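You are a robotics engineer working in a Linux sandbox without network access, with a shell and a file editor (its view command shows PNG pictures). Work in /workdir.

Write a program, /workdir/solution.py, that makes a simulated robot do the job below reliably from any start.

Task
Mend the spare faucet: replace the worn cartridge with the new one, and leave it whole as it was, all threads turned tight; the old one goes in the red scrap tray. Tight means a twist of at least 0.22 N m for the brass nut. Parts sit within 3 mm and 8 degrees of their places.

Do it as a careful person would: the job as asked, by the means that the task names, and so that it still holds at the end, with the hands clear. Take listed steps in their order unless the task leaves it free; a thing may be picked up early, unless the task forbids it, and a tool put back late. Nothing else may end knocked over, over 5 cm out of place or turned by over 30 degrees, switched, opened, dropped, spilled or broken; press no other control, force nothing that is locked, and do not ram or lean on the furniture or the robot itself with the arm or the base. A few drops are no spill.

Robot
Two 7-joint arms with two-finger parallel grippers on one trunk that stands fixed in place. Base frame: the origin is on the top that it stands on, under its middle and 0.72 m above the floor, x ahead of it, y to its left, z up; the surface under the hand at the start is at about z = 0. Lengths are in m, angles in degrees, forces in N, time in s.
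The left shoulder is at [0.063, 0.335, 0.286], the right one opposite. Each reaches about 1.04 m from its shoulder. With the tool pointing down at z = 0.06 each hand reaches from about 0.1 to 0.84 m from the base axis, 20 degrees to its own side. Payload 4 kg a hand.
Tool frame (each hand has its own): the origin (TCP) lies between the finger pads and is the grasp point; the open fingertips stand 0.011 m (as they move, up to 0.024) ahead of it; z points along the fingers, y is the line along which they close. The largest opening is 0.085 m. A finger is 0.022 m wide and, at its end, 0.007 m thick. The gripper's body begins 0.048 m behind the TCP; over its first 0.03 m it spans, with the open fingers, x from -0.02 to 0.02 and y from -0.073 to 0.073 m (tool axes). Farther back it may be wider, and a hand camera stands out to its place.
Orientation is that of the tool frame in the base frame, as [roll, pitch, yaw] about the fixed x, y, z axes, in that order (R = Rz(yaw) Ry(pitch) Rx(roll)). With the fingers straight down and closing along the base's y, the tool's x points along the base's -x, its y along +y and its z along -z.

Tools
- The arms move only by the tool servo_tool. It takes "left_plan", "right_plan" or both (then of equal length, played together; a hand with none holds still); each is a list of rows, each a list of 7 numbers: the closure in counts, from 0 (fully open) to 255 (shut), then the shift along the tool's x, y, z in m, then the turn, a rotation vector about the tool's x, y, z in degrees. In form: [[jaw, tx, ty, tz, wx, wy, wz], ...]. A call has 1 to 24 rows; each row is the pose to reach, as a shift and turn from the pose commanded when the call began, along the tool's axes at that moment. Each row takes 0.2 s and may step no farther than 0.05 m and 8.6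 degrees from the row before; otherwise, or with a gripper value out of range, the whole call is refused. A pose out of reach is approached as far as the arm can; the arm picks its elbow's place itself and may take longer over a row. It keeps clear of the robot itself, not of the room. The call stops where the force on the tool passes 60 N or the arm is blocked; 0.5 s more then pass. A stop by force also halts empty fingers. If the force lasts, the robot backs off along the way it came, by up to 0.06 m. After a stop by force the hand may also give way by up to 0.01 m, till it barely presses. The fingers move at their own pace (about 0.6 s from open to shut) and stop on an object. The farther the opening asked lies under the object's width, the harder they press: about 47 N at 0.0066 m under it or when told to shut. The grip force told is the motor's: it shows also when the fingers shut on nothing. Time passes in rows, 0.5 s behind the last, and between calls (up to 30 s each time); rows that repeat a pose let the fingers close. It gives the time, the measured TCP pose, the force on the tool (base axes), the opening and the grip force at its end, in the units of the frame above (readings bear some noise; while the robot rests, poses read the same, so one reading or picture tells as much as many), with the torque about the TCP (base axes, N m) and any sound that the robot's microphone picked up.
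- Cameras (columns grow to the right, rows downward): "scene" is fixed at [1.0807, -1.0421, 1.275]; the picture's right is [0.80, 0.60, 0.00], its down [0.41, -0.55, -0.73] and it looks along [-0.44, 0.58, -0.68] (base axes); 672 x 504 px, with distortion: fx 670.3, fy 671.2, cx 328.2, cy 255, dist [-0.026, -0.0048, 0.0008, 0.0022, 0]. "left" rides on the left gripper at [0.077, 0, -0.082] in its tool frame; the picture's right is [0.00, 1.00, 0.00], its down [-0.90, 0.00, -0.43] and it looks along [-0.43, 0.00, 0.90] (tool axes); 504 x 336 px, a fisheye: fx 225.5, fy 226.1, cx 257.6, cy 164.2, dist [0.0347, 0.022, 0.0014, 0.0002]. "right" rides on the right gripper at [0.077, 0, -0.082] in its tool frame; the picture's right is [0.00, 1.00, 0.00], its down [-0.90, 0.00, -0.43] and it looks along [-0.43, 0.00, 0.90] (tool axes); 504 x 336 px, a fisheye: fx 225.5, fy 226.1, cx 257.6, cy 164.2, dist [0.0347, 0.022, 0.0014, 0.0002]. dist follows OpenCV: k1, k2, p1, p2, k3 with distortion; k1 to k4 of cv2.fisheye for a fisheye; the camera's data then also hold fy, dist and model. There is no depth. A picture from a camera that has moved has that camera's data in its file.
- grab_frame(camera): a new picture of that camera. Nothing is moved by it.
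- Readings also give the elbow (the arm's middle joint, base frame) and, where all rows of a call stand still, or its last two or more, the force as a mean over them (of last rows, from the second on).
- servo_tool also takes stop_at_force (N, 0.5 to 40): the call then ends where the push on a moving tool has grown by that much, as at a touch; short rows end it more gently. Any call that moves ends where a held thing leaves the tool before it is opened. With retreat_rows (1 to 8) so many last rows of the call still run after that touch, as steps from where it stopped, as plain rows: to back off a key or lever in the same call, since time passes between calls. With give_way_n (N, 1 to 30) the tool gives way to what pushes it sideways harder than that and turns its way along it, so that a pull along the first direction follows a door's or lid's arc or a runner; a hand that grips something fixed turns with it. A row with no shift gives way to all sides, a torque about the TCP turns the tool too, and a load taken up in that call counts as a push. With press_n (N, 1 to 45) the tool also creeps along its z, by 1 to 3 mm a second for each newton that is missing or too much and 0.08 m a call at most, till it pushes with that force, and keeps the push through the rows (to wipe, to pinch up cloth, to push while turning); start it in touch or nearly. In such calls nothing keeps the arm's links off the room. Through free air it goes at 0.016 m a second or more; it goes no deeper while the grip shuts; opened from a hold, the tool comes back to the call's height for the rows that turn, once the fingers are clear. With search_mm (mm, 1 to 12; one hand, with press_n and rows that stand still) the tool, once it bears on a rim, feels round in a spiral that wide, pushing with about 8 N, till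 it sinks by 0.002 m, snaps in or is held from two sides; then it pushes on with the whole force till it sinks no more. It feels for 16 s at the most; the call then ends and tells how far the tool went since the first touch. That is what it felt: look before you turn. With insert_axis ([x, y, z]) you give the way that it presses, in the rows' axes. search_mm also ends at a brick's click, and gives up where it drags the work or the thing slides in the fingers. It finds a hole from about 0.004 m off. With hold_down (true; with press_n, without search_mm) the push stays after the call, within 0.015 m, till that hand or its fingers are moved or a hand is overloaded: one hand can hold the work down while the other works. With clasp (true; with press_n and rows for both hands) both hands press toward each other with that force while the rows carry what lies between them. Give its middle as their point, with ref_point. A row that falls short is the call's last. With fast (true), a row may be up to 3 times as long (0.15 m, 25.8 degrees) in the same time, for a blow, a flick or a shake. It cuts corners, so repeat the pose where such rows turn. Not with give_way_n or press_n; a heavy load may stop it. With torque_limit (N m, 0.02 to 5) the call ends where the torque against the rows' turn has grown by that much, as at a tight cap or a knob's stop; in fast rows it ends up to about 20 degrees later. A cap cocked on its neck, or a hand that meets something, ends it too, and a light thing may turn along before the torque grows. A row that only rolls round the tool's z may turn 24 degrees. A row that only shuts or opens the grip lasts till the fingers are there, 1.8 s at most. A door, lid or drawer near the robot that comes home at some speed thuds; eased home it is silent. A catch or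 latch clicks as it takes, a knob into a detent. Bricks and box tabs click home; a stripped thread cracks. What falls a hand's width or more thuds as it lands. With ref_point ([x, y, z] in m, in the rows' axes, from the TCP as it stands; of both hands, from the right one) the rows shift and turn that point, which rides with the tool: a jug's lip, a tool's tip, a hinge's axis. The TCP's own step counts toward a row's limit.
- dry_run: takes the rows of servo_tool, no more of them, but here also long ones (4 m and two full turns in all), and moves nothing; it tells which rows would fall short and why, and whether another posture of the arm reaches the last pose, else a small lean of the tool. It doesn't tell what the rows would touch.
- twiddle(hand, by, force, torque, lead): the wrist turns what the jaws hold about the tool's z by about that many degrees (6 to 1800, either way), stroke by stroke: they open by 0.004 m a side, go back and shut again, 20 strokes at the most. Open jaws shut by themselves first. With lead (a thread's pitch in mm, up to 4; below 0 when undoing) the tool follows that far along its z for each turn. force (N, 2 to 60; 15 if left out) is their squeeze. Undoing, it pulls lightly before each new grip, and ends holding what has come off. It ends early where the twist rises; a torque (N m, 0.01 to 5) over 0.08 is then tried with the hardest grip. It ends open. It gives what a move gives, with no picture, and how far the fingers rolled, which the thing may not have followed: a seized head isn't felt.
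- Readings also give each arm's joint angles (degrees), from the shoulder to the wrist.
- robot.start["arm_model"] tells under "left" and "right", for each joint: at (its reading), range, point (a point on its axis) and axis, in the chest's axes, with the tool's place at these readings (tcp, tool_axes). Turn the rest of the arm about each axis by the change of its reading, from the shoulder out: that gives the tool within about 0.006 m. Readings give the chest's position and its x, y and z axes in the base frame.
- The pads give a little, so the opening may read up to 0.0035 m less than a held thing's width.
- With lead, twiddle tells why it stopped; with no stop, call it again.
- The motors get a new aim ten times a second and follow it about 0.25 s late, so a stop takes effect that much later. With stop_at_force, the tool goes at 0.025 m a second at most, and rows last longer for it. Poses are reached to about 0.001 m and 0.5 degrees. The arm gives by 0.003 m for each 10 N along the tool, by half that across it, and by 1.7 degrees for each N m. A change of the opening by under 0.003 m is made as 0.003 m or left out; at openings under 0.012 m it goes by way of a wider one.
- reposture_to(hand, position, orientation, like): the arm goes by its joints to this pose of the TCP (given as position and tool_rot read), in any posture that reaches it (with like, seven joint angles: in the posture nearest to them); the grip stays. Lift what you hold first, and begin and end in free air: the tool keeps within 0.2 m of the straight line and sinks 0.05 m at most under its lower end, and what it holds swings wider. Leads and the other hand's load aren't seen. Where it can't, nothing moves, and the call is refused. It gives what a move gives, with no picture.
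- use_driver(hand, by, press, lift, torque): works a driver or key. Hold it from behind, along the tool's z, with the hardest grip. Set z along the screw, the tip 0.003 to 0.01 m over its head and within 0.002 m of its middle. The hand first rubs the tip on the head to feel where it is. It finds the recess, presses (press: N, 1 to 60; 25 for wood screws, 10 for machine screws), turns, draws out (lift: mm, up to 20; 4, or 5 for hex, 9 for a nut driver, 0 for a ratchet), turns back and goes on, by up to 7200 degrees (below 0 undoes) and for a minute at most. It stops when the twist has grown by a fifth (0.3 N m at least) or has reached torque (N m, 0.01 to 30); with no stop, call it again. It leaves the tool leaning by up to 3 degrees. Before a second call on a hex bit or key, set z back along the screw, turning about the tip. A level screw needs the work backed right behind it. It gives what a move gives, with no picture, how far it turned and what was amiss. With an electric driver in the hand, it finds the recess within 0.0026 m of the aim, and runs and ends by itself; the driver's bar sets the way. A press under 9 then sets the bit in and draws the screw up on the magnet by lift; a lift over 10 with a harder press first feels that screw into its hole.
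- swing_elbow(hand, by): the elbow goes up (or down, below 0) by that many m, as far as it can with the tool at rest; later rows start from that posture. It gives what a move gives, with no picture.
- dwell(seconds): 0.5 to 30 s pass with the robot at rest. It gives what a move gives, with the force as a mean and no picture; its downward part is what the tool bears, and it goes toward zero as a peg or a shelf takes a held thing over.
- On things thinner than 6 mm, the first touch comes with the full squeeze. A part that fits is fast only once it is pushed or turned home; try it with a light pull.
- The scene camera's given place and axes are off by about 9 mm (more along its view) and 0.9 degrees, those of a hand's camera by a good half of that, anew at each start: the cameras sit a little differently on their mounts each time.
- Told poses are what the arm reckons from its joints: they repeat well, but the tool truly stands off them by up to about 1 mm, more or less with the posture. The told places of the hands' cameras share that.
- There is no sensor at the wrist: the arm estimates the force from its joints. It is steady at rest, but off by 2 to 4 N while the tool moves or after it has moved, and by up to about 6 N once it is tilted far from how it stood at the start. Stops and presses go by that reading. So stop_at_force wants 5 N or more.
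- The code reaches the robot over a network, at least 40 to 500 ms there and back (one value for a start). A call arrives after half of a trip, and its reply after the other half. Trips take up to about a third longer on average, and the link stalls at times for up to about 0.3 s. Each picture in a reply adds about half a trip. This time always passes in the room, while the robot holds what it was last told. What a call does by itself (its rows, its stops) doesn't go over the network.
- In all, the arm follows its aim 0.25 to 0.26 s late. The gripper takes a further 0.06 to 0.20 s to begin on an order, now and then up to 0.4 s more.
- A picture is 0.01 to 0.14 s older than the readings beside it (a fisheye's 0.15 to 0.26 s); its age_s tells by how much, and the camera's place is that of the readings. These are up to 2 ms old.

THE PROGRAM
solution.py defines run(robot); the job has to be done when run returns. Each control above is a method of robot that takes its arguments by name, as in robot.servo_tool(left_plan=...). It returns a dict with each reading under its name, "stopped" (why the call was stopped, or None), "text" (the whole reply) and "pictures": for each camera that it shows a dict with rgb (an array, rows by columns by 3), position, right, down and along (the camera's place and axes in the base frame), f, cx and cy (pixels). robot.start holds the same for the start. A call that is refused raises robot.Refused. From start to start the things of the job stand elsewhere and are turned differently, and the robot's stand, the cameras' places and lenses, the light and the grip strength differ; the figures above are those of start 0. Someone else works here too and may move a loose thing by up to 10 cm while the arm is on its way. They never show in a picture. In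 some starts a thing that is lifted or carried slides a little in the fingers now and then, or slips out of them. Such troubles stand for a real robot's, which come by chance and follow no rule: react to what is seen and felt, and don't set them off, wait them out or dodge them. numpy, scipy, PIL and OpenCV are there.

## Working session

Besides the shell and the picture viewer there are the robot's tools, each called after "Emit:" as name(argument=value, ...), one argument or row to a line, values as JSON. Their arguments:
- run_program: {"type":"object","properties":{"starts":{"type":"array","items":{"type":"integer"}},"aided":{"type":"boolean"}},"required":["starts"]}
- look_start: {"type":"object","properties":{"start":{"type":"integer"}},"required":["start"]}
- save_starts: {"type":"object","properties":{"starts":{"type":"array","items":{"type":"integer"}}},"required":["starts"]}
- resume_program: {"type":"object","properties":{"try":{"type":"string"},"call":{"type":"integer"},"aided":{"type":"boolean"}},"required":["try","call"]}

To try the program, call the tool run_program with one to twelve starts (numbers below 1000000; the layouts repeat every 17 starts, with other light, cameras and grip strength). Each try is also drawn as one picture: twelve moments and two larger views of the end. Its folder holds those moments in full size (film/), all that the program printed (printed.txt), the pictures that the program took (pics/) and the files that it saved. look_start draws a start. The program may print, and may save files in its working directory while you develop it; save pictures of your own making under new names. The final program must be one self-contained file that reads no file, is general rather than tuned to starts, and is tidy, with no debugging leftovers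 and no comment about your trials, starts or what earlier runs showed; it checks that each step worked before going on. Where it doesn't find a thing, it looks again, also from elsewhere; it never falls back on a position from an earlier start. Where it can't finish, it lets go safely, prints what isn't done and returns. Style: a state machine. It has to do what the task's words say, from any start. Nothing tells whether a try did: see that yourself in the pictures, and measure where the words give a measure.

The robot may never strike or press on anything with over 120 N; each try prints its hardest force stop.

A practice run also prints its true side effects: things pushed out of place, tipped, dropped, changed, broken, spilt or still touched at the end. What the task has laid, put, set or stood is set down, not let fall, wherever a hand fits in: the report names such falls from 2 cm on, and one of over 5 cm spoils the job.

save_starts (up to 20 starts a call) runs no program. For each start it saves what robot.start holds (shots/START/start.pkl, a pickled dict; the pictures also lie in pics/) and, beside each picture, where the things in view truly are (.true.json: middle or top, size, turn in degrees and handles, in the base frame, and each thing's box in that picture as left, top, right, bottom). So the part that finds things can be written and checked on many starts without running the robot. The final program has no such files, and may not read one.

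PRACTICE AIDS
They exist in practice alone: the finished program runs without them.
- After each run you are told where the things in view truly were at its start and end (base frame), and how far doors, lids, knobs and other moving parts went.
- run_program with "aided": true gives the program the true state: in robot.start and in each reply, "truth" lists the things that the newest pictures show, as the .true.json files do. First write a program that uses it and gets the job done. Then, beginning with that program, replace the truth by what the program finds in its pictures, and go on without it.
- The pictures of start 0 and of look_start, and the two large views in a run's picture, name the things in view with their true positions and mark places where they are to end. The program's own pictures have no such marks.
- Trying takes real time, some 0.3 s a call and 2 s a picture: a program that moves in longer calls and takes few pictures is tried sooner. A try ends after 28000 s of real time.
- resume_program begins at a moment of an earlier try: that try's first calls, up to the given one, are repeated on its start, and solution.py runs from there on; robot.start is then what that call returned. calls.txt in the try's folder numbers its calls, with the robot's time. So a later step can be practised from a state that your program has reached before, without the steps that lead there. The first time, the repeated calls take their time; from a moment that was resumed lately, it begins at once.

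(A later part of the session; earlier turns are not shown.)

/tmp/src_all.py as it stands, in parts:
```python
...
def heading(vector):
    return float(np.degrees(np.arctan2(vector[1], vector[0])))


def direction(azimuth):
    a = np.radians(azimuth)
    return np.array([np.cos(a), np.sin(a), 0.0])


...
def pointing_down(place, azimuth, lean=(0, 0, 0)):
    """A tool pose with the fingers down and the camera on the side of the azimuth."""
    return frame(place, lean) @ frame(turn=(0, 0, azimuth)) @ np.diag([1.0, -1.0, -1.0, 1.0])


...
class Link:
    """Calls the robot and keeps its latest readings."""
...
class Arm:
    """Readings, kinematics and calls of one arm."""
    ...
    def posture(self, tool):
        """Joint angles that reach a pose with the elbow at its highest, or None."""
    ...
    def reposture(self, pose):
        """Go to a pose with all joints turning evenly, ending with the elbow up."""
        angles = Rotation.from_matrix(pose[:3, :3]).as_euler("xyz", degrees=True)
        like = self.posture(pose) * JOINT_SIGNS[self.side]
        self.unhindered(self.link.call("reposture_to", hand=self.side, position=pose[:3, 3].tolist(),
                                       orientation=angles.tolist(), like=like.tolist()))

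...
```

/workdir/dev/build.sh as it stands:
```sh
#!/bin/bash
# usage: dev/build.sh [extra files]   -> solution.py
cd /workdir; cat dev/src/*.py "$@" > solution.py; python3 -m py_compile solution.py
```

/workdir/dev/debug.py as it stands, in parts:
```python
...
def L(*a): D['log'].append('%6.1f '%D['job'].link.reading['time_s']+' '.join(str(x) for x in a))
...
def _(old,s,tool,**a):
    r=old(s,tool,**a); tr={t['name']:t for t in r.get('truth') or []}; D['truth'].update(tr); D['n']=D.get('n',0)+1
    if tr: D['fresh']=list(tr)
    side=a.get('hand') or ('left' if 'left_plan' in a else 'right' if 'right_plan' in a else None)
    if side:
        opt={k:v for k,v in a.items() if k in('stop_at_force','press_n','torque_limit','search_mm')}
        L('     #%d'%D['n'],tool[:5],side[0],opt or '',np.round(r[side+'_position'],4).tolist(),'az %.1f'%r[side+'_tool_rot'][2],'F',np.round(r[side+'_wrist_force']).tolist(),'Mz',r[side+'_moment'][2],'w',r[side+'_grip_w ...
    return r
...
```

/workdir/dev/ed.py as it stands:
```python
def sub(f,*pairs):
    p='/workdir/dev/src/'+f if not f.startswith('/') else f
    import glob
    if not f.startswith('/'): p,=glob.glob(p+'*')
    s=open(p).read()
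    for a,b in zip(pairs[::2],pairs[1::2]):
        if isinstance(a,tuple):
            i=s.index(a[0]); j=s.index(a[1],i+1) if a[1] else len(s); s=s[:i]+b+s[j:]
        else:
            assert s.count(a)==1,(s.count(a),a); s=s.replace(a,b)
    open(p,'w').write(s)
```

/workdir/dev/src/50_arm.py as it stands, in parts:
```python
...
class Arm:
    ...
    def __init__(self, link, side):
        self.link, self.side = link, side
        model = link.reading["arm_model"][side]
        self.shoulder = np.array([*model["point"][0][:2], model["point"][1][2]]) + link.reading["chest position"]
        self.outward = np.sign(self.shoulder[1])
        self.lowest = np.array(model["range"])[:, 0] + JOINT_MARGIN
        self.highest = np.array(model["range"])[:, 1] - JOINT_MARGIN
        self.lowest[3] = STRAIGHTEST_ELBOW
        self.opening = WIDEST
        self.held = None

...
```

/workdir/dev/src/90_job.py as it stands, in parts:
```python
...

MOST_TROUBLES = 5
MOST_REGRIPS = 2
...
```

```bash
cd /workdir; sed -n '/PARK/,$p' runs/035_start136/log.txt | head -24 | cut -c1-200; echo; sed -n '/PULL_OFF/,$p' runs/035_start143/log.txt | tail -12 | cut -c1-220; echo; grep -E "top|sits|locate|TROUBLE|False" runs/035_start138/log.txt runs/035_start142/log.txt -h | cut -c1-150
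```

```text
 145.9 PARK cpu 4
 147.4      #56 repos r  [0.4864, -0.0557, 0.2226] az -115.2 F [1.0, 0.0, -0.0] Mz -0.04 w 0.0422  
 149.3      #57 repos r  [0.3957, -0.1216, 0.2218] az -115.3 F [0.0, 0.0, -0.0] Mz -0.12 w 0.0422  
 149.3   TROUBLE the right arm has no free way
 149.3 RECOVER cpu 4
 150.7      #58 servo r  [0.3957, -0.1212, 0.2242] az -115.2 F [0.0, -1.0, -0.0] Mz -0.13 w 0.0422  
 150.7 RELEASE_BOARD cpu 4
 152.9      #59 servo l  [0.5558, -0.0685, 0.0597] az 124.4 F [1.0, -0.0, -3.0] Mz -0.13 w 0.0853  
 155.0      #60 servo l  [0.5146, -0.0077, 0.1324] az 124.4 F [2.0, -1.0, -0.0] Mz -0.16 w 0.0853  
 156.8      #61 repos l  [0.5145, -0.0077, 0.2204] az 124.4 F [1.0, -0.0, -2.0] Mz -0.24 w 0.0853  
 163.7      #62 repos l  [0.4063, 0.53, 0.4558] az -35.0 F [1.0, -0.0, 0.0] Mz -0.15 w 0.0853  
 163.7 PARK cpu 4
 165.1      #63 repos r  [0.4163, -0.0705, 0.2223] az -115.2 F [0.0, -1.0, -0.0] Mz -0.03 w 0.0422  
 166.3      #64 repos r  [0.4163, -0.0704, 0.2706] az -115.2 F [-1.0, -2.0, 0.0] Mz -0.2 w 0.0422  
 167.7      #65 repos r  [0.4161, -0.0703, 0.3197] az -115.2 F [-0.0, 0.0, -2.0] Mz -0.23 w 0.0422  
 167.7   TROUBLE the right arm has no free way
 167.7 RECOVER cpu 4
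 167.7 PARK cpu 4
 167.7   TROUBLE the right arm has no free way
 167.7 RECOVER cpu 5
 167.7 PARK cpu 5
 167.7   TROUBLE the right arm has no free way
 167.7 RECOVER cpu 5
 167.7 PARK cpu 5

 128.6      #49 servo l {'press_n': 6} [0.3245, 0.0586, 0.1797] az -118.5 F [2.0, -5.0, -4.0] Mz 0.12 w 0.0416  
 130.1      #50 servo l {'press_n': 8} [0.3245, 0.0587, 0.1797] az -118.5 F [3.0, -6.0, -9.0] Mz 0.14 w 0.0416  
 131.7      #51 servo l {'press_n': 10} [0.3245, 0.0587, 0.1797] az -118.5 F [3.0, -6.0, -9.0] Mz 0.13 w 0.0416  
 133.2      #52 servo l {'press_n': 12} [0.3245, 0.0587, 0.1797] az -118.4 F [4.0, -6.0, -13.0] Mz 0.15 w 0.0416  
 134.8      #53 servo l {'press_n': 14} [0.3243, 0.0594, 0.1898] az -118.5 F [2.0, -2.0, -4.0] Mz -0.16 w 0.0416 pop 
 136.4      #54 servo l {'press_n': 16} [0.3237, 0.0593, 0.2067] az -118.5 F [2.0, -1.0, -2.0] Mz 0.04 w 0.0416  
 137.9      #55 servo l  [0.3246, 0.0592, 0.2212] az -118.5 F [1.0, -1.0, -3.0] Mz 0.06 w 0.0416  
 137.9 PARK cpu 4
 141.0      #56 repos l  [0.1592, 0.0603, 0.2198] az -97.6 F [2.0, -1.0, -2.0] Mz -0.1 w 0.0416  
 142.3      #57 repos l  [0.1613, 0.0533, 0.1845] az -97.5 F [3.0, -3.0, 0.0] Mz -0.02 w 0.0 thud stopped (left hand): the held thing left the tool; the commanded pose is now the measured one
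 142.3   TROUBLE the left arm was stopped: stopped (left hand): the held thing left the tool; the commanded pose is now the measured one
 142.3 RECOVER cpu 4

 100.9      #31 servo l {'stop_at_force': 8} [0.2646, -0.1183, 0.0493] az 64.1 F [-0.0, -0.0, 4.0] Mz 0.09 w 0.0853  stopped in row 6 (left hand): the
 111.2      #37 servo r {'stop_at_force': 7} [0.2471, -0.1526, 0.2064] az 60.1 F [-1.0, 1.0, 1.0] Mz 0.0 w 0.0  stopped in row 8 (right hand): the for
 111.2   top handle 0.2064 was 0.0000
 126.3      #45 servo r {'stop_at_force': 10} [0.2472, -0.1524, 0.1787] az -10.7 F [-2.0, 0.0, 1.0] Mz -0.03 w 0.0661  
 162.7      #62 servo r {'stop_at_force': 6} [0.3898, -0.2004, 0.0233] az 147.1 F [-1.0, 0.0, -2.0] Mz 0.04 w 0.0415  stopped in row 11 (right hand): 
 183.6      #73 servo r {'stop_at_force': 7} [0.2478, -0.1527, 0.1776] az 60.0 F [-1.0, 1.0, 2.0] Mz 0.0 w 0.0255  stopped in row 11 (right hand): the
 183.6   top dome 0.1776 was 0.0000
 203.0      #81 servo r {'stop_at_force': 10} [0.2475, -0.152, 0.1544] az -85.8 F [-2.0, 1.0, 2.0] Mz 0.03 w 0.0745  
 218.7      #89 servo r {'stop_at_force': 6} [0.3503, -0.301, 0.0211] az -123.0 F [-1.0, 0.0, -0.0] Mz 0.09 w 0.0496  stopped in row 11 (right hand): 
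 241.5      #100 servo r {'stop_at_force': 7} [0.2475, -0.1515, 0.1695] az 59.8 F [-2.0, -0.0, 1.0] Mz -0.01 w 0.0287  stopped in row 11 (right hand):
 241.5   top nut 0.1695 was 0.0000
 256.9      #107 servo r {'stop_at_force': 10} [0.2474, -0.1525, 0.1578] az -25.7 F [-1.0, 0.0, -1.0] Mz -0.03 w 0.0525  
 388.4      #187 servo r {'stop_at_force': 10} [0.2466, -0.1525, 0.1548] az 123.9 F [-0.0, 1.0, 2.0] Mz -0.07 w 0.0644  
 407.4      #197 servo r {'stop_at_force': 6} [0.4608, -0.3193, 0.0266] az 82.6 F [-0.0, 1.0, 1.0] Mz 0.04 w 0.0403  stopped in row 12 (right hand): t
 418.0   confirm faucet False err[-1.9 -0.4 0.0|0.2] ag 0.76 rec 23
 418.0   TROUBLE the faucet is not in its place
 455.4   locate faucet 4 err[0.9 -1.5 0.0|-0.3] ag 0.76 0.77 0.77 0.78 rec 28
 476.8      #225 servo l {'stop_at_force': 8} [0.2641, -0.121, 0.0495] az 63.8 F [-0.0, 1.0, 4.0] Mz -0.06 w 0.0853  stopped in row 6 (left hand): the
 487.4      #231 servo r {'stop_at_force': 7} [0.2471, -0.1554, 0.1939] az 59.9 F [1.0, 0.0, -1.0] Mz -0.1 w 0.0  stopped in row 11 (right hand): the 
 487.4   top worn cartridge 0.1939 was 0.0000
 506.1      #238 servo r {'stop_at_force': 10} [0.2462, -0.1548, 0.1562] az -86.0 F [1.0, 1.0, 0.0] Mz -0.04 w 0.0481  
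 552.8      #259 servo r {'stop_at_force': 6} [0.1401, 0.0606, 0.0729] az 150.3 F [-2.0, 0.0, 1.0] Mz 0.06 w 0.0235  stopped in row 11 (right hand): t
 586.6   locate faucet 4 err[0.0 -1.4 0.0|-0.3] ag 0.77 0.78 0.78 0.79 rec 38
 625.0   locate new cartridge 3 err[0.2 0.2 0.6|4.4] ag 0.54 0.47 0.54 rec 41
 641.2      #294 servo r {'stop_at_force': 10} [0.1709, 0.2172, 0.0894] az 170.2 F [-1.0, 1.0, 1.0] Mz -0.14 w 0.0336  
 650.8   sits_well new cartridge True err[0.1 -0.1 0.4|-0.5] ag 0.60 0.52 0.32 0.37 lean 0 az -90 rec 43
 655.2      #303 servo r {'stop_at_force': 8} [0.2468, -0.1551, 0.2026] az -176.0 F [-1.0, -0.0, 2.0] Mz -0.03 w 0.0099  stopped in row 11 (right hand
 684.1      #316 servo r {'stop_at_force': 7} [0.2467, -0.1545, 0.1939] az 29.7 F [-3.0, 2.0, -1.0] Mz -0.08 w 0.0  stopped in row 10 (right hand): th
 684.1   top new cartridge 0.1939 was 0.1939
 710.5   locate nut 4 err[-1.1 -0.0 0.0|60.4] ag 0.46 0.69 0.67 0.70 rec 49
 721.5      #331 servo r {'stop_at_force': 10} [0.4608, -0.3208, 0.0273] az 75.3 F [0.0, -0.0, 1.0] Mz -0.1 w 0.0647  
 732.5   sits_well nut True err[-1.2 0.0 -0.3|60.0] ag 0.62 0.26 0.28 0.28 lean 0 az 30 rec 51
 740.4      #342 servo r {'stop_at_force': 7} [0.2473, -0.1549, 0.1549] az 104.9 F [0.0, 1.0, 2.0] Mz -0.12 w 0.0409  stopped in row 21 (right hand): 
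 761.8      #351 servo r {'stop_at_force': 10} [0.2462, -0.1548, 0.1624] az 75.3 F [-2.0, 1.0, 0.0] Mz 0.14 w 0.0525  
 827.0      #385 servo r {'torque_limit': 0.55} [0.2476, -0.1552, 0.1581] az -43.5 F [-0.0, 0.0, -0.0] Mz 0.11 w 0.0357  stopped in row 10 (right hand
 842.5      #393 servo r {'stop_at_force': 7} [0.246, -0.1553, 0.1694] az 29.7 F [-1.0, 0.0, 1.0] Mz -0.13 w 0.0287  stopped in row 10 (right hand): t
 842.5   top nut 0.1694 was 0.1695
 869.6   locate dome 4 err[0.6 -1.3 0.0|-0.3] ag 0.77 0.68 0.66 0.73 rec 58
 891.8      #409 servo r {'stop_at_force': 10} [0.348, -0.3031, 0.0227] az -123.0 F [0.0, -1.0, 1.0] Mz 0.03 w 0.0745  
 901.9   sits_well dome True err[-0.2 -0.9 0.5|-0.4] ag 0.67 0.30 0.31 0.32 lean 0 az 0 rec 60
 909.3      #419 servo r {'stop_at_force': 8} [0.2472, -0.1551, 0.1559] az -86.4 F [-1.0, 2.0, 1.0] Mz -0.03 w 0.0496  stopped in row 19 (right hand):
 930.4      #429 servo r {'stop_at_force': 7} [0.2463, -0.1556, 0.1778] az 30.3 F [-1.0, 1.0, 2.0] Mz 0.11 w 0.0261  stopped in row 11 (right hand): t
 930.4   top dome 0.1778 was 0.1776
 960.6   locate handle 4 err[-0.6 0.1 0.0|0.9] ag 0.74 0.74 0.54 0.77 rec 66
 970.8      #447 servo r {'stop_at_force': 10} [0.3888, -0.2005, 0.0228] az 131.8 F [2.0, 0.0, 0.0] Mz -0.08 w 0.0661  
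 986.7   sits_well handle True err[-0.1 -0.6 0.7|-0.3] ag 0.64 0.43 0.36 0.20 lean 0 az 60 rec 68
 993.1      #456 servo r {'stop_at_force': 8} [0.2472, -0.1548, 0.1798] az -26.3 F [0.0, -0.0, 2.0] Mz 0.02 w 0.0415  stopped in row 13 (right hand): 
1014.8      #468 servo r {'stop_at_force': 7} [0.2466, -0.1547, 0.2074] az 30.0 F [-0.0, 0.0, 2.0] Mz 0.02 w 0.0  stopped in row 8 (right hand): the f
1014.8   top handle 0.2074 was 0.2064
1020.0      #471 servo r {'stop_at_force': 7} [0.2466, -0.1551, 0.2072] az 30.0 F [0.0, -0.0, 1.0] Mz 0.03 w 0.0  stopped in row 3 (right hand): the f
1025.4      #474 servo r {'stop_at_force': 7} [0.2466, -0.1553, 0.2063] az 30.0 F [-0.0, 0.0, 1.0] Mz 0.01 w 0.0  stopped in row 3 (right hand): the f
 109.6      #31 servo l {'stop_at_force': 8} [0.2763, -0.1218, 0.0498] az 57.2 F [1.0, -0.0, 2.0] Mz -0.02 w 0.0851  stopped in row 5 (left hand): the
 119.9      #36 servo r {'stop_at_force': 7} [0.2542, -0.1545, 0.2066] az 60.0 F [0.0, 2.0, -0.0] Mz 0.09 w 0.0  stopped in row 9 (right hand): the fo
 119.9   top handle 0.2066 was 0.0000
 138.0      #43 servo r {'stop_at_force': 10} [0.2543, -0.1546, 0.1791] az -62.6 F [-1.0, 1.0, 1.0] Mz 0.04 w 0.0662  
 170.8      #57 servo r {'stop_at_force': 6} [0.3999, -0.2107, 0.0239] az 49.8 F [0.0, 0.0, 0.0] Mz 0.03 w 0.0414  stopped in row 11 (right hand): the
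 190.4      #68 servo r {'stop_at_force': 7} [0.2543, -0.1551, 0.1779] az 59.8 F [-0.0, 1.0, 2.0] Mz 0.02 w 0.0259  stopped in row 11 (right hand): th
 190.4   top dome 0.1779 was 0.0000
 210.0      #75 servo r {'stop_at_force': 10} [0.2545, -0.1541, 0.1536] az -77.9 F [-1.0, 1.0, -0.0] Mz 0.15 w 0.0744  
 233.0      #86 servo r {'stop_at_force': 6} [0.45, -0.3093, 0.0218] az -117.2 F [-0.0, 2.0, 1.0] Mz 0.13 w 0.0503  stopped in row 11 (right hand): th
 259.4      #98 servo r {'stop_at_force': 7} [0.2552, -0.1544, 0.1695] az 60.0 F [0.0, 1.0, 2.0] Mz -0.01 w 0.0289  stopped in row 10 (right hand): th
 259.4   top nut 0.1695 was 0.0000
 276.1      #105 servo r {'stop_at_force': 10} [0.2543, -0.1544, 0.1582] az -17.3 F [-0.0, 1.0, 0.0] Mz 0.0 w 0.0522  
 425.9      #182 servo r {'stop_at_force': 10} [0.2542, -0.1543, 0.1544] az 12.2 F [0.0, 1.0, 2.0] Mz -0.06 w 0.0644  
 447.3      #192 servo r {'stop_at_force': 6} [0.3407, -0.3701, 0.0271] az -38.0 F [1.0, 2.0, 2.0] Mz 0.07 w 0.0407  stopped in row 11 (right hand): t
 466.4      #202 servo r {'stop_at_force': 7} [0.2553, -0.1538, 0.1942] az 60.1 F [-0.0, 1.0, 0.0] Mz 0.06 w 0.0  stopped in row 10 (right hand): the 
 466.4   top worn cartridge 0.1942 was 0.0000
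 488.6      #210 servo r {'stop_at_force': 10} [0.2544, -0.1544, 0.1558] az -77.6 F [1.0, 0.0, 1.0] Mz 0.09 w 0.0485  
 509.4      #221 servo l  [0.2754, -0.1219, 0.0542] az 57.1 F [1.0, -2.0, -0.0] Mz -0.01 w 0.0851  stopped in row 6 (left hand): the held thing left t
 541.5      #230 servo r {'stop_at_force': 6} [0.1505, 0.1399, 0.0739] az -150.1 F [1.0, 1.0, 3.0] Mz 0.11 w 0.0237  stopped in row 11 (right hand): t
 581.9   locate faucet 4 err[-0.9 0.5 0.0|0.1] ag 0.82 0.83 0.74 0.73 rec 31
 607.7   locate new cartridge 2 err[-0.3 1.2 0.7|0.1] ag 0.56 0.56 rec 33
 621.5      #257 servo r {'stop_at_force': 10} [0.1917, 0.3235, 0.0911] az 12.2 F [-1.0, 0.0, 0.0] Mz -0.02 w 0.0337  
 633.0   sits_well new cartridge True err[-0.5 1.6 -0.2|0.3] ag 0.74 0.59 0.38 0.24 lean 10 az 90 rec 35
 639.2      #265 servo r {'stop_at_force': 8} [0.2564, -0.1575, 0.1987] az -48.2 F [1.0, 2.0, -6.0] Mz -0.05 w 0.01  stopped in row 13 (right hand): t
 666.4      #277 servo r {'stop_at_force': 7} [0.2544, -0.1556, 0.1939] az 30.3 F [-1.0, 0.0, 2.0] Mz -0.04 w 0.0  stopped in row 11 (right hand): the
 666.4   top new cartridge 0.1939 was 0.1942
 696.1   locate nut 4 err[0.2 0.7 0.0|118.4] ag 0.55 0.72 0.72 0.72 rec 41
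 711.2      #294 servo r {'stop_at_force': 10} [0.3409, -0.3701, 0.0271] az 81.4 F [-1.0, 1.0, 2.0] Mz -0.06 w 0.0648  
 721.7   sits_well nut True err[-0.7 0.1 0.9|118.8] ag 0.63 0.62 0.26 0.25 lean 0 az 30 rec 43
 729.2      #302 servo r {'stop_at_force': 7} [0.2544, -0.1562, 0.1555] az 100.2 F [1.0, 1.0, 2.0] Mz 0.04 w 0.0407  stopped in row 21 (right hand): t
 757.5      #313 servo r {'stop_at_force': 10} [0.2553, -0.1559, 0.1629] az 130.5 F [1.0, -0.0, 1.0] Mz 0.06 w 0.0525  
 834.3      #349 servo r {'torque_limit': 0.55} [0.2545, -0.1562, 0.1588] az 11.5 F [-0.0, -2.0, 0.0] Mz -0.13 w 0.0355  stopped in row 10 (right hand
 849.2      #357 servo r {'stop_at_force': 7} [0.255, -0.1552, 0.1698] az 30.1 F [0.0, 2.0, 2.0] Mz -0.03 w 0.0289  stopped in row 10 (right hand): th
 849.2   top nut 0.1698 was 0.1695
 878.8   locate dome 4 err[-0.3 0.3 0.0|-0.0] ag 0.81 0.65 0.73 0.79 rec 50
 899.4      #372 servo r {'stop_at_force': 10} [0.4508, -0.3088, 0.0226] az -87.0 F [2.0, 1.0, 2.0] Mz -0.09 w 0.0747  
 910.5   sits_well dome True err[0.2 -1.0 0.5|-0.1] ag 0.71 0.38 0.32 0.28 lean 0 az 90 rec 52
 919.4      #382 servo r {'stop_at_force': 8} [0.2548, -0.156, 0.1557] az -48.0 F [-1.0, -1.0, 3.0] Mz 0.01 w 0.0496  stopped in row 19 (right hand): 
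 949.8      #397 servo r {'stop_at_force': 7} [0.2546, -0.1555, 0.1779] az 29.9 F [-0.0, 1.0, 2.0] Mz -0.02 w 0.0255  stopped in row 10 (right hand): 
 949.8   top dome 0.1779 was 0.1779
 979.3   locate handle 4 err[1.8 0.5 0.0|-1.3] ag 0.73 0.72 0.68 0.82 rec 58
 993.9      #412 servo r {'stop_at_force': 10} [0.4017, -0.2104, 0.0227] az 48.7 F [1.0, 2.0, 1.0] Mz 0.01 w 0.0655  
1009.5   sits_well handle True err[0.1 0.6 4.5|3.0] ag 0.71 0.62 0.50 0.12 lean 0 az 75 rec 60
1018.9      #423 servo r {'stop_at_force': 8} [0.2545, -0.1559, 0.1804] az -63.0 F [-1.0, 0.0, 3.0] Mz -0.08 w 0.0411  stopped in row 13 (right hand):
1041.6      #433 servo r {'stop_at_force': 7} [0.2544, -0.1562, 0.2067] az 30.2 F [-1.0, 1.0, 1.0] Mz -0.01 w 0.0  stopped in row 8 (right hand): the 
1041.6   top handle 0.2067 was 0.2066
```

View /workdir/runs/035_start143/film.png

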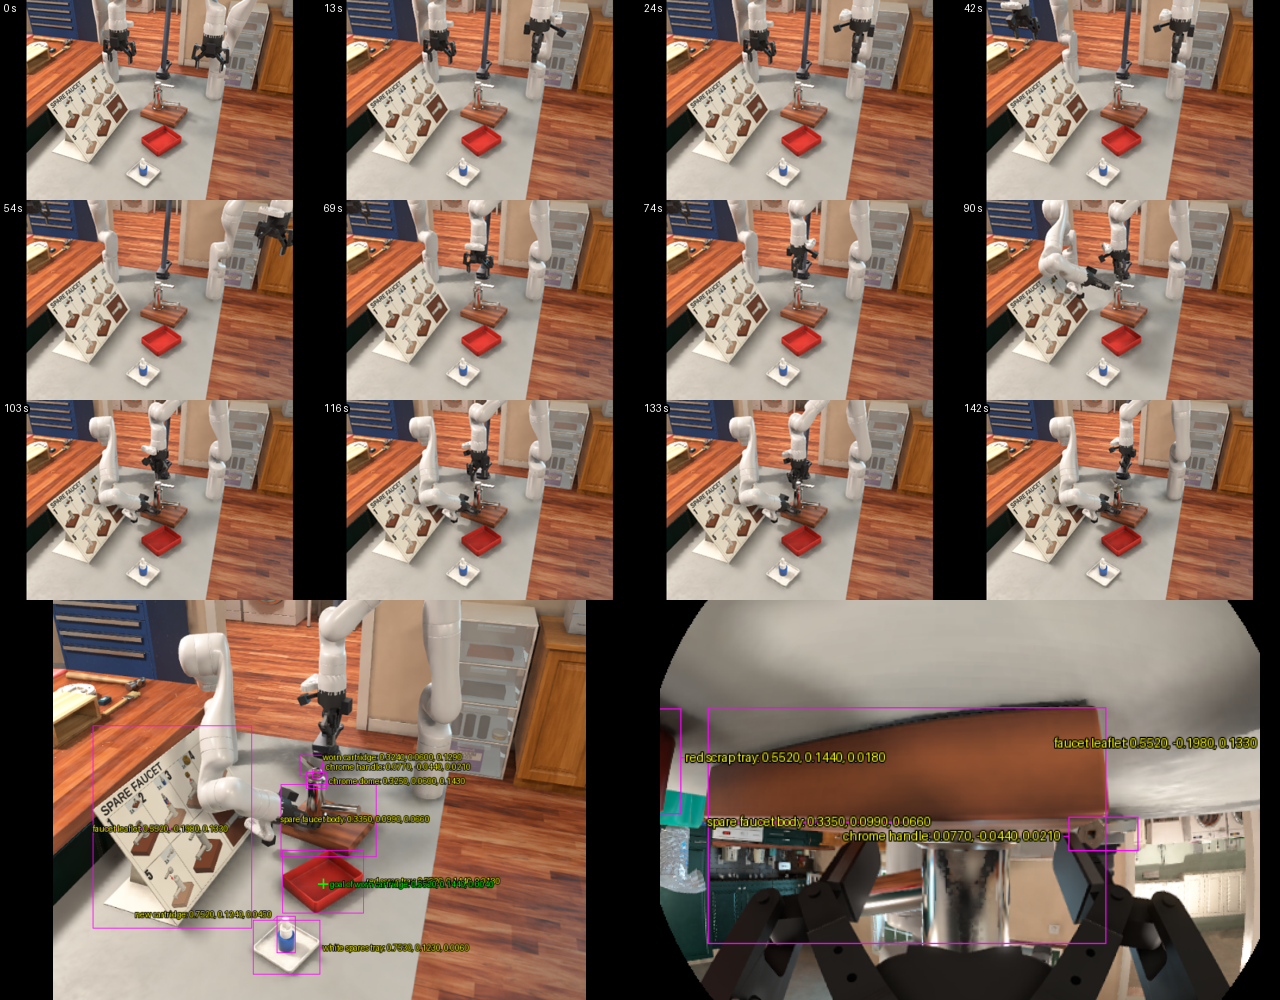

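```bash
cd /workdir; sed -n '55,64p' runs/035_start136/calls.txt | cut -c1-420; tail -3 runs/035_start136/calls.txt | cut -c1-420; sed -n '/729.2/,/849.2/p' runs/035_start142/log.txt | cut -c1-135 | sed -n '1,22p;44,54p'
```

```text
55 145.9 s servo_tool
56 147.4 s reposture_to
57 149.3 s reposture_to
58 150.7 s servo_tool
59 152.9 s servo_tool
60 155.0 s servo_tool
61 156.8 s reposture_to
62 163.7 s reposture_to
63 165.1 s reposture_to
64 166.3 s reposture_to
63 165.1 s reposture_to
64 166.3 s reposture_to
65 167.7 s reposture_to
 729.2      #302 servo r {'stop_at_force': 7} [0.2544, -0.1562, 0.1555] az 100.2 F [1.0, 1.0, 2.0] Mz 0.04 w 0.0407  stopped in row 21 
 733.3      #303 servo r {'torque_limit': 0.55, 'press_n': 6} [0.2542, -0.156, 0.155] az -19.7 F [-2.0, 1.0, 4.0] Mz 0.02 w 0.0407  
 734.3      #304 servo r  [0.2542, -0.156, 0.155] az -19.8 F [-2.0, 2.0, 1.0] Mz 0.01 w 0.0407  
 735.7      #305 servo r  [0.2552, -0.156, 0.1554] az -19.8 F [0.0, 2.0, 0.0] Mz 0.02 w 0.0648  
 738.2      #306 servo r  [0.2551, -0.1558, 0.2183] az -19.8 F [-0.0, 0.0, 1.0] Mz -0.04 w 0.0648  
 738.2 TIGHTEN cpu 9
 739.9      #307 servo r  [0.2551, -0.1557, 0.2182] az -19.8 F [-0.0, 0.0, 1.0] Mz -0.06 w 0.0851  
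 748.4      #308 repos r  [0.2545, -0.1553, 0.2189] az 130.1 F [-0.0, 1.0, 0.0] Mz 0.02 w 0.0851  
 748.4   confirm faucet True err[-0.9 0.5 0.0|0.1] ag 0.75 rec 44
 750.6      #310 servo r  [0.2545, -0.1553, 0.2189] az 130.1 F [-0.0, 1.0, 0.0] Mz 0.02 w 0.0525  
 752.4      #311 servo r  [0.255, -0.1554, 0.2032] az 130.5 F [0.0, -0.0, 0.0] Mz 0.14 w 0.0525  
 754.0      #312 servo r  [0.255, -0.1556, 0.2022] az 130.5 F [-0.0, -0.0, 1.0] Mz 0.1 w 0.0525  
 757.5      #313 servo r {'stop_at_force': 10} [0.2553, -0.1559, 0.1629] az 130.5 F [1.0, -0.0, 1.0] Mz 0.06 w 0.0525  
 759.1      #314 servo r  [0.2545, -0.1553, 0.162] az 130.0 F [-0.0, 0.0, 1.0] Mz 0.07 w 0.0525  
 760.7      #315 servo r  [0.2542, -0.1556, 0.1621] az 130.0 F [1.0, 1.0, 2.0] Mz 0.02 w 0.0355  
 763.8      #316 servo r {'torque_limit': 0.55} [0.2547, -0.1558, 0.1616] az 10.1 F [2.0, 0.0, 1.0] Mz 0.15 w 0.0355  
 765.4      #317 servo r  [0.2546, -0.1558, 0.1616] az 10.1 F [0.0, 2.0, 0.0] Mz 0.04 w 0.0514  
 768.2      #318 servo r  [0.254, -0.1558, 0.1618] az 130.4 F [0.0, 0.0, 1.0] Mz 0.03 w 0.0514  
 769.9      #319 servo r  [0.2549, -0.1548, 0.1617] az 130.2 F [-0.0, 2.0, 0.0] Mz 0.08 w 0.0514  
 771.5      #320 servo r  [0.2552, -0.1564, 0.1618] az 130.2 F [-0.0, 1.0, 1.0] Mz 0.08 w 0.0514  
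 773.1      #321 servo r  [0.2545, -0.1559, 0.1616] az 130.2 F [0.0, 1.0, -0.0] Mz 0.07 w 0.0514  
 774.7      #322 servo r  [0.2545, -0.1558, 0.1616] az 130.2 F [0.0, 1.0, -0.0] Mz 0.06 w 0.0355  
 823.4      #344 servo r  [0.2539, -0.1556, 0.159] az 10.1 F [-0.0, 2.0, 0.0] Mz -0.03 w 0.0514  
 826.2      #345 servo r  [0.2547, -0.155, 0.1582] az 130.3 F [-0.0, -0.0, 1.0] Mz -0.05 w 0.0514  
 827.9      #346 servo r  [0.2543, -0.156, 0.1591] az 130.0 F [0.0, -2.0, -0.0] Mz -0.08 w 0.0514  
 829.4      #347 servo r  [0.2549, -0.1554, 0.159] az 130.5 F [1.0, -2.0, 1.0] Mz -0.03 w 0.0514  
 831.1      #348 servo r  [0.2542, -0.1561, 0.1593] az 130.5 F [-1.0, -3.0, 2.0] Mz -0.04 w 0.0355  
 834.3      #349 servo r {'torque_limit': 0.55} [0.2545, -0.1562, 0.1588] az 11.5 F [-0.0, -2.0, 0.0] Mz -0.13 w 0.0355  stopped in row
 835.9      #350 servo r  [0.2544, -0.156, 0.1587] az 11.6 F [-0.0, -0.0, 1.0] Mz 0.01 w 0.0514  
 838.5      #351 servo r  [0.2548, -0.156, 0.2194] az 11.6 F [0.0, 1.0, 0.0] Mz -0.01 w 0.0514  
 838.5 CHECK_SEAT cpu 9
 840.1      #352 servo r  [0.2548, -0.156, 0.2193] az 11.6 F [0.0, 1.0, 0.0] Mz -0.02 w 0.0851  
 842.1      #353 repos r  [0.255, -0.1551, 0.2252] az 30.2 F [-1.0, 1.0, 1.0] Mz -0.05 w 0.0851  
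```

```bash
cd /workdir; cat > /tmp/e.py <<'E'
import sys; sys.path.insert(0,'/workdir/dev')
from ed import sub
sub('/workdir/dev/debug.py','''    r=old(s,tool,**a); tr=''','''    try: r=old(s,tool,**a)
    except Refusal as e: L('  REFUSED',np.round(a.get('position',0),3),np.round(a.get('orientation',0)),np.round(a.get('like',0)),'from',np.round(s.reading.get(a.get('hand','left')+'_joint angles')),str(e)[:300]); raise
    tr=''',"(r['stopped'] or '')[:110]","(r['stopped'] or '').replace('stopped ','STOP ')[:100]")
sub('90_','MOST_TROUBLES = 5','MOST_TROUBLES = 1')
E
python3 /tmp/e.py; dev/build.sh dev/debug.py
```

```text
(no output)
```

Emit:
run_program(
  starts=[136],
  aided=true,
)

```text
start 136: the program ran to its end; ended at 149 s after 61 calls; force stops 0; side effects: fct body is still touched; fct lever is still touched; picture: runs/036_start136/film.png
truly, at the start (base frame, m): spare faucet body middle [0.559, -0.135, 0.066], turned -25.0 degrees; new cartridge middle [0.165, -0.122, 0.045], turned 6.0 degrees; chrome dome middle [0.576, -0.098, 0.143], turned -25.0 degrees; chrome handle middle [0.561, -0.13, 0.173], turned -25.0 degrees; fct scrap top [0.343, -0.167, 0.004], turned 87.0 degrees; faucet leaflet middle [0.364, 0.235, 0.133], turned -20.0 degrees; red scrap tray middle [0.343, -0.167, 0.018], turned 87.0 degrees
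truly, at the end (base frame, m): spare faucet body middle [0.56, -0.135, 0.066], turned -25.0 degrees; new cartridge middle [0.165, -0.122, 0.045], turned 6.0 degrees; chrome dome middle [0.577, -0.099, 0.143], turned -25.0 degrees; chrome handle middle [0.381, -0.151, 0.212], turned -25.0 degrees; worn cartridge middle [0.578, -0.1, 0.129], turned -25.0 degrees; fct scrap top [0.343, -0.167, 0.004], turned 87.0 degrees; red scrap tray middle [0.343, -0.167, 0.018], turned 87.0 degrees; white spares tray middle [0.164, -0.123, 0.006], turned 6.0 degrees; faucet leaflet middle [0.364, 0.235, 0.133], turned -20.0 degrees
truly, parts that move: first nail slides from 0 (shut) to 17 (open) mm: 0 at the start, 0 to 0 on the way, 0 at the end
park: the right arm has no free way
t 149 calls 57 cpu 5 worker right troubles 1
```

```bash
cd /workdir; tail -12 runs/036_start136/log.txt | cut -c1-520
```

```text
 142.6      #53 servo r {'press_n': 14} [0.5766, -0.1022, 0.1824] az -115.8 F [6.0, 4.0, -14.0] Mz 0.11 w 0.0422  
 144.2      #54 servo r {'press_n': 16} [0.5764, -0.1027, 0.1966] az -115.7 F [-1.0, -1.0, -0.0] Mz -0.16 w 0.0422 pop 
 145.9      #55 servo r  [0.5765, -0.1024, 0.2236] az -115.7 F [-1.0, 1.0, -0.0] Mz -0.19 w 0.0422  
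 145.9 PARK cpu 4
 145.9   REFUSED [ 0.397 -0.01   0.22 ] [180.  20. 174.] [ 55.  20.  -0. 103.  23.  49. 105.] from [  17.   29.    3.   87.  -21.   52. -120.] reposture_to was refused: it found no way there; nothing moved
 147.4      #56 repos r  [0.4858, -0.0556, 0.2218] az -115.7 F [0.0, 0.0, -0.0] Mz -0.06 w 0.0422  
 147.4   REFUSED [ 0.397 -0.01   0.22 ] [180.  20. 174.] [ 55.  20.  -0. 103.  23.  49. 105.] from [  27.   21.    2.  100.  -20.   44. -128.] reposture_to was refused: it found no way there; nothing moved
 147.4   REFUSED [ 0.441 -0.033  0.221] [180.  20. 174.] [ 48.  21.  -0. 102.  22.  48. 112.] from [  27.   21.    2.  100.  -20.   44. -128.] reposture_to was refused: it found no way there; nothing moved
 149.3      #57 repos r  [0.3954, -0.1222, 0.2216] az -115.8 F [0.0, 0.0, 0.0] Mz -0.11 w 0.0422  
 149.3   REFUSED [ 0.397 -0.01   0.22 ] [180.  20. 174.] [ 55.  20.  -0. 103.  23.  49. 105.] from [  23.    8.    2.  119.  -22.   40. -121.] reposture_to was refused: it found no way there; nothing moved
 149.3   TROUBLE the right arm has no free way
 149.3 GIVE_UP cpu 5
```

```bash
cd /workdir; cat > dev/exp_j7.py <<'E'

def run(robot):
    link=Link(robot); w=Arm(link,'right'); print(link.reading['arm_model']['right']['range'])
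    def go(p,rel,lean=0):
        az=heading(np.array(p)-w.shoulder)+rel; T=pointing_down(p,az,lean*direction(az+90)); j0=w.joints; t=link.reading['time_s']
        try: w.reposture(T); r='ok %.1fs'%(link.reading['time_s']-t)
        except Refusal as e: r='REFUSED'
        print(p,rel,lean,np.round(j0),np.round(w.posture(T)),r)
    p=(0.45,-0.3,0.3)
    for rel in (-80,80,-100,100,-120,120,-150,150,0): go(p,rel)
    for rel in (-120,105,-120,0,105,-120): go(p,rel,20)
E
dev/build.sh dev/exp_j7.py
```

```text
(no output)
```

Emit:
run_program(
  starts=[136],
  aided=true,
)

```text
start 136: the program ran to its end; ended at 149 s after 15 calls; force stops 0; side effects: none; picture: runs/037_start136/film.png
truly, at the start (base frame, m): spare faucet body middle [0.559, -0.135, 0.066], turned -25.0 degrees; new cartridge middle [0.165, -0.122, 0.045], turned 6.0 degrees; chrome dome middle [0.576, -0.098, 0.143], turned -25.0 degrees; chrome handle middle [0.561, -0.13, 0.173], turned -25.0 degrees; fct scrap top [0.343, -0.167, 0.004], turned 87.0 degrees; faucet leaflet middle [0.364, 0.235, 0.133], turned -20.0 degrees; red scrap tray middle [0.343, -0.167, 0.018], turned 87.0 degrees
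truly, at the end (base frame, m): spare faucet body middle [0.559, -0.135, 0.066], turned -25.0 degrees; new cartridge middle [0.165, -0.122, 0.045], turned 6.0 degrees; chrome dome middle [0.576, -0.098, 0.143], turned -25.0 degrees; chrome handle middle [0.561, -0.13, 0.173], turned -25.0 degrees; fct scrap top [0.343, -0.167, 0.004], turned 87.0 degrees; red scrap tray middle [0.343, -0.167, 0.018], turned 87.0 degrees; faucet leaflet middle [0.364, 0.235, 0.133], turned -20.0 degrees; white spares tray middle [0.164, -0.123, 0.006], turned 6.0 degrees
[[-175.0, 175.0], [-126.0, 126.0], [-175.0, 175.0], [2.0, 145.0], [-175.0, 175.0], [-117.0, 117.0], [-175.0, 175.0]]
(0.45, -0.3, 0.3) -80 0 [ 110.  -35.  -66.   94.  -32.  100. -137.] [ 4. 12.  0. 94.  0. 74. 80.] ok 11.6s
(0.45, -0.3, 0.3) 80 0 [ 5. 12. -0. 94. -0. 74. 80.] [  4.  12.   0.  94.   0.  74. -80.] ok 8.8s
(0.45, -0.3, 0.3) -100 0 [  4.  12.  -0.  94.  -0.  74. -80.] [  4.  12.   0.  94.   0.  74. 100.] ok 9.8s
(0.45, -0.3, 0.3) 100 0 [ 7. 12. -4. 94.  1. 74. 99.] [   4.   12.    0.   94.    0.   74. -100.] ok 10.7s
(0.45, -0.3, 0.3) -120 0 [  2.  12.   3.  94.  -1.  74. -99.] [  4.  12.   0.  94.   0.  74. 120.] ok 11.8s
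(0.45, -0.3, 0.3) 120 0 [  7.  12.  -4.  94.   1.  74. 119.] [   4.   12.    0.   94.    0.   74. -120.] ok 12.7s
(0.45, -0.3, 0.3) -150 0 [   3.   12.    2.   94.   -0.   74. -120.] [  4.  12.   0.  94.   0.  74. 150.] ok 14.3s
(0.45, -0.3, 0.3) 150 0 [  4.  12.  -0.  94.  -0.  74. 150.] [   4.   12.    0.   94.    0.   74. -150.] ok 15.8s
(0.45, -0.3, 0.3) 0 0 [   2.   12.    3.   94.   -1.   74. -149.] [ 4. 12.  0. 94.  0. 74.  0.] ok 8.3s
(0.45, -0.3, 0.3) -120 20 [ 6. 12. -2. 94.  0. 74. -1.] [-11.   8.   0. 103.  21.  65.  97.] ok 5.5s
(0.45, -0.3, 0.3) 105 20 [-10.   8.  -1. 103.  22.  66.  96.] [ 20.  11.   0.  99. -21.  71. -82.] ok 9.7s
(0.45, -0.3, 0.3) -120 20 [ 18.  12.   3.  99. -22.  72. -82.] [-11.   8.   0. 103.  21.  65.  97.] ok 9.8s
(0.45, -0.3, 0.3) 0 20 [-11.   8.  -0. 103.  21.  65.  96.] [ 4. 27.  0. 76.  0. 97. -0.] ok 5.6s
(0.45, -0.3, 0.3) 105 20 [ 3. 27.  1. 76. -0. 97.  0.] [ 20.  11.   0.  99. -21.  71. -82.] ok 4.8s
(0.45, -0.3, 0.3) -120 20 [ 18.  11.   2.  99. -22.  72. -82.] [-11.   8.   0. 103.  21.  65.  97.] ok 9.7s
```

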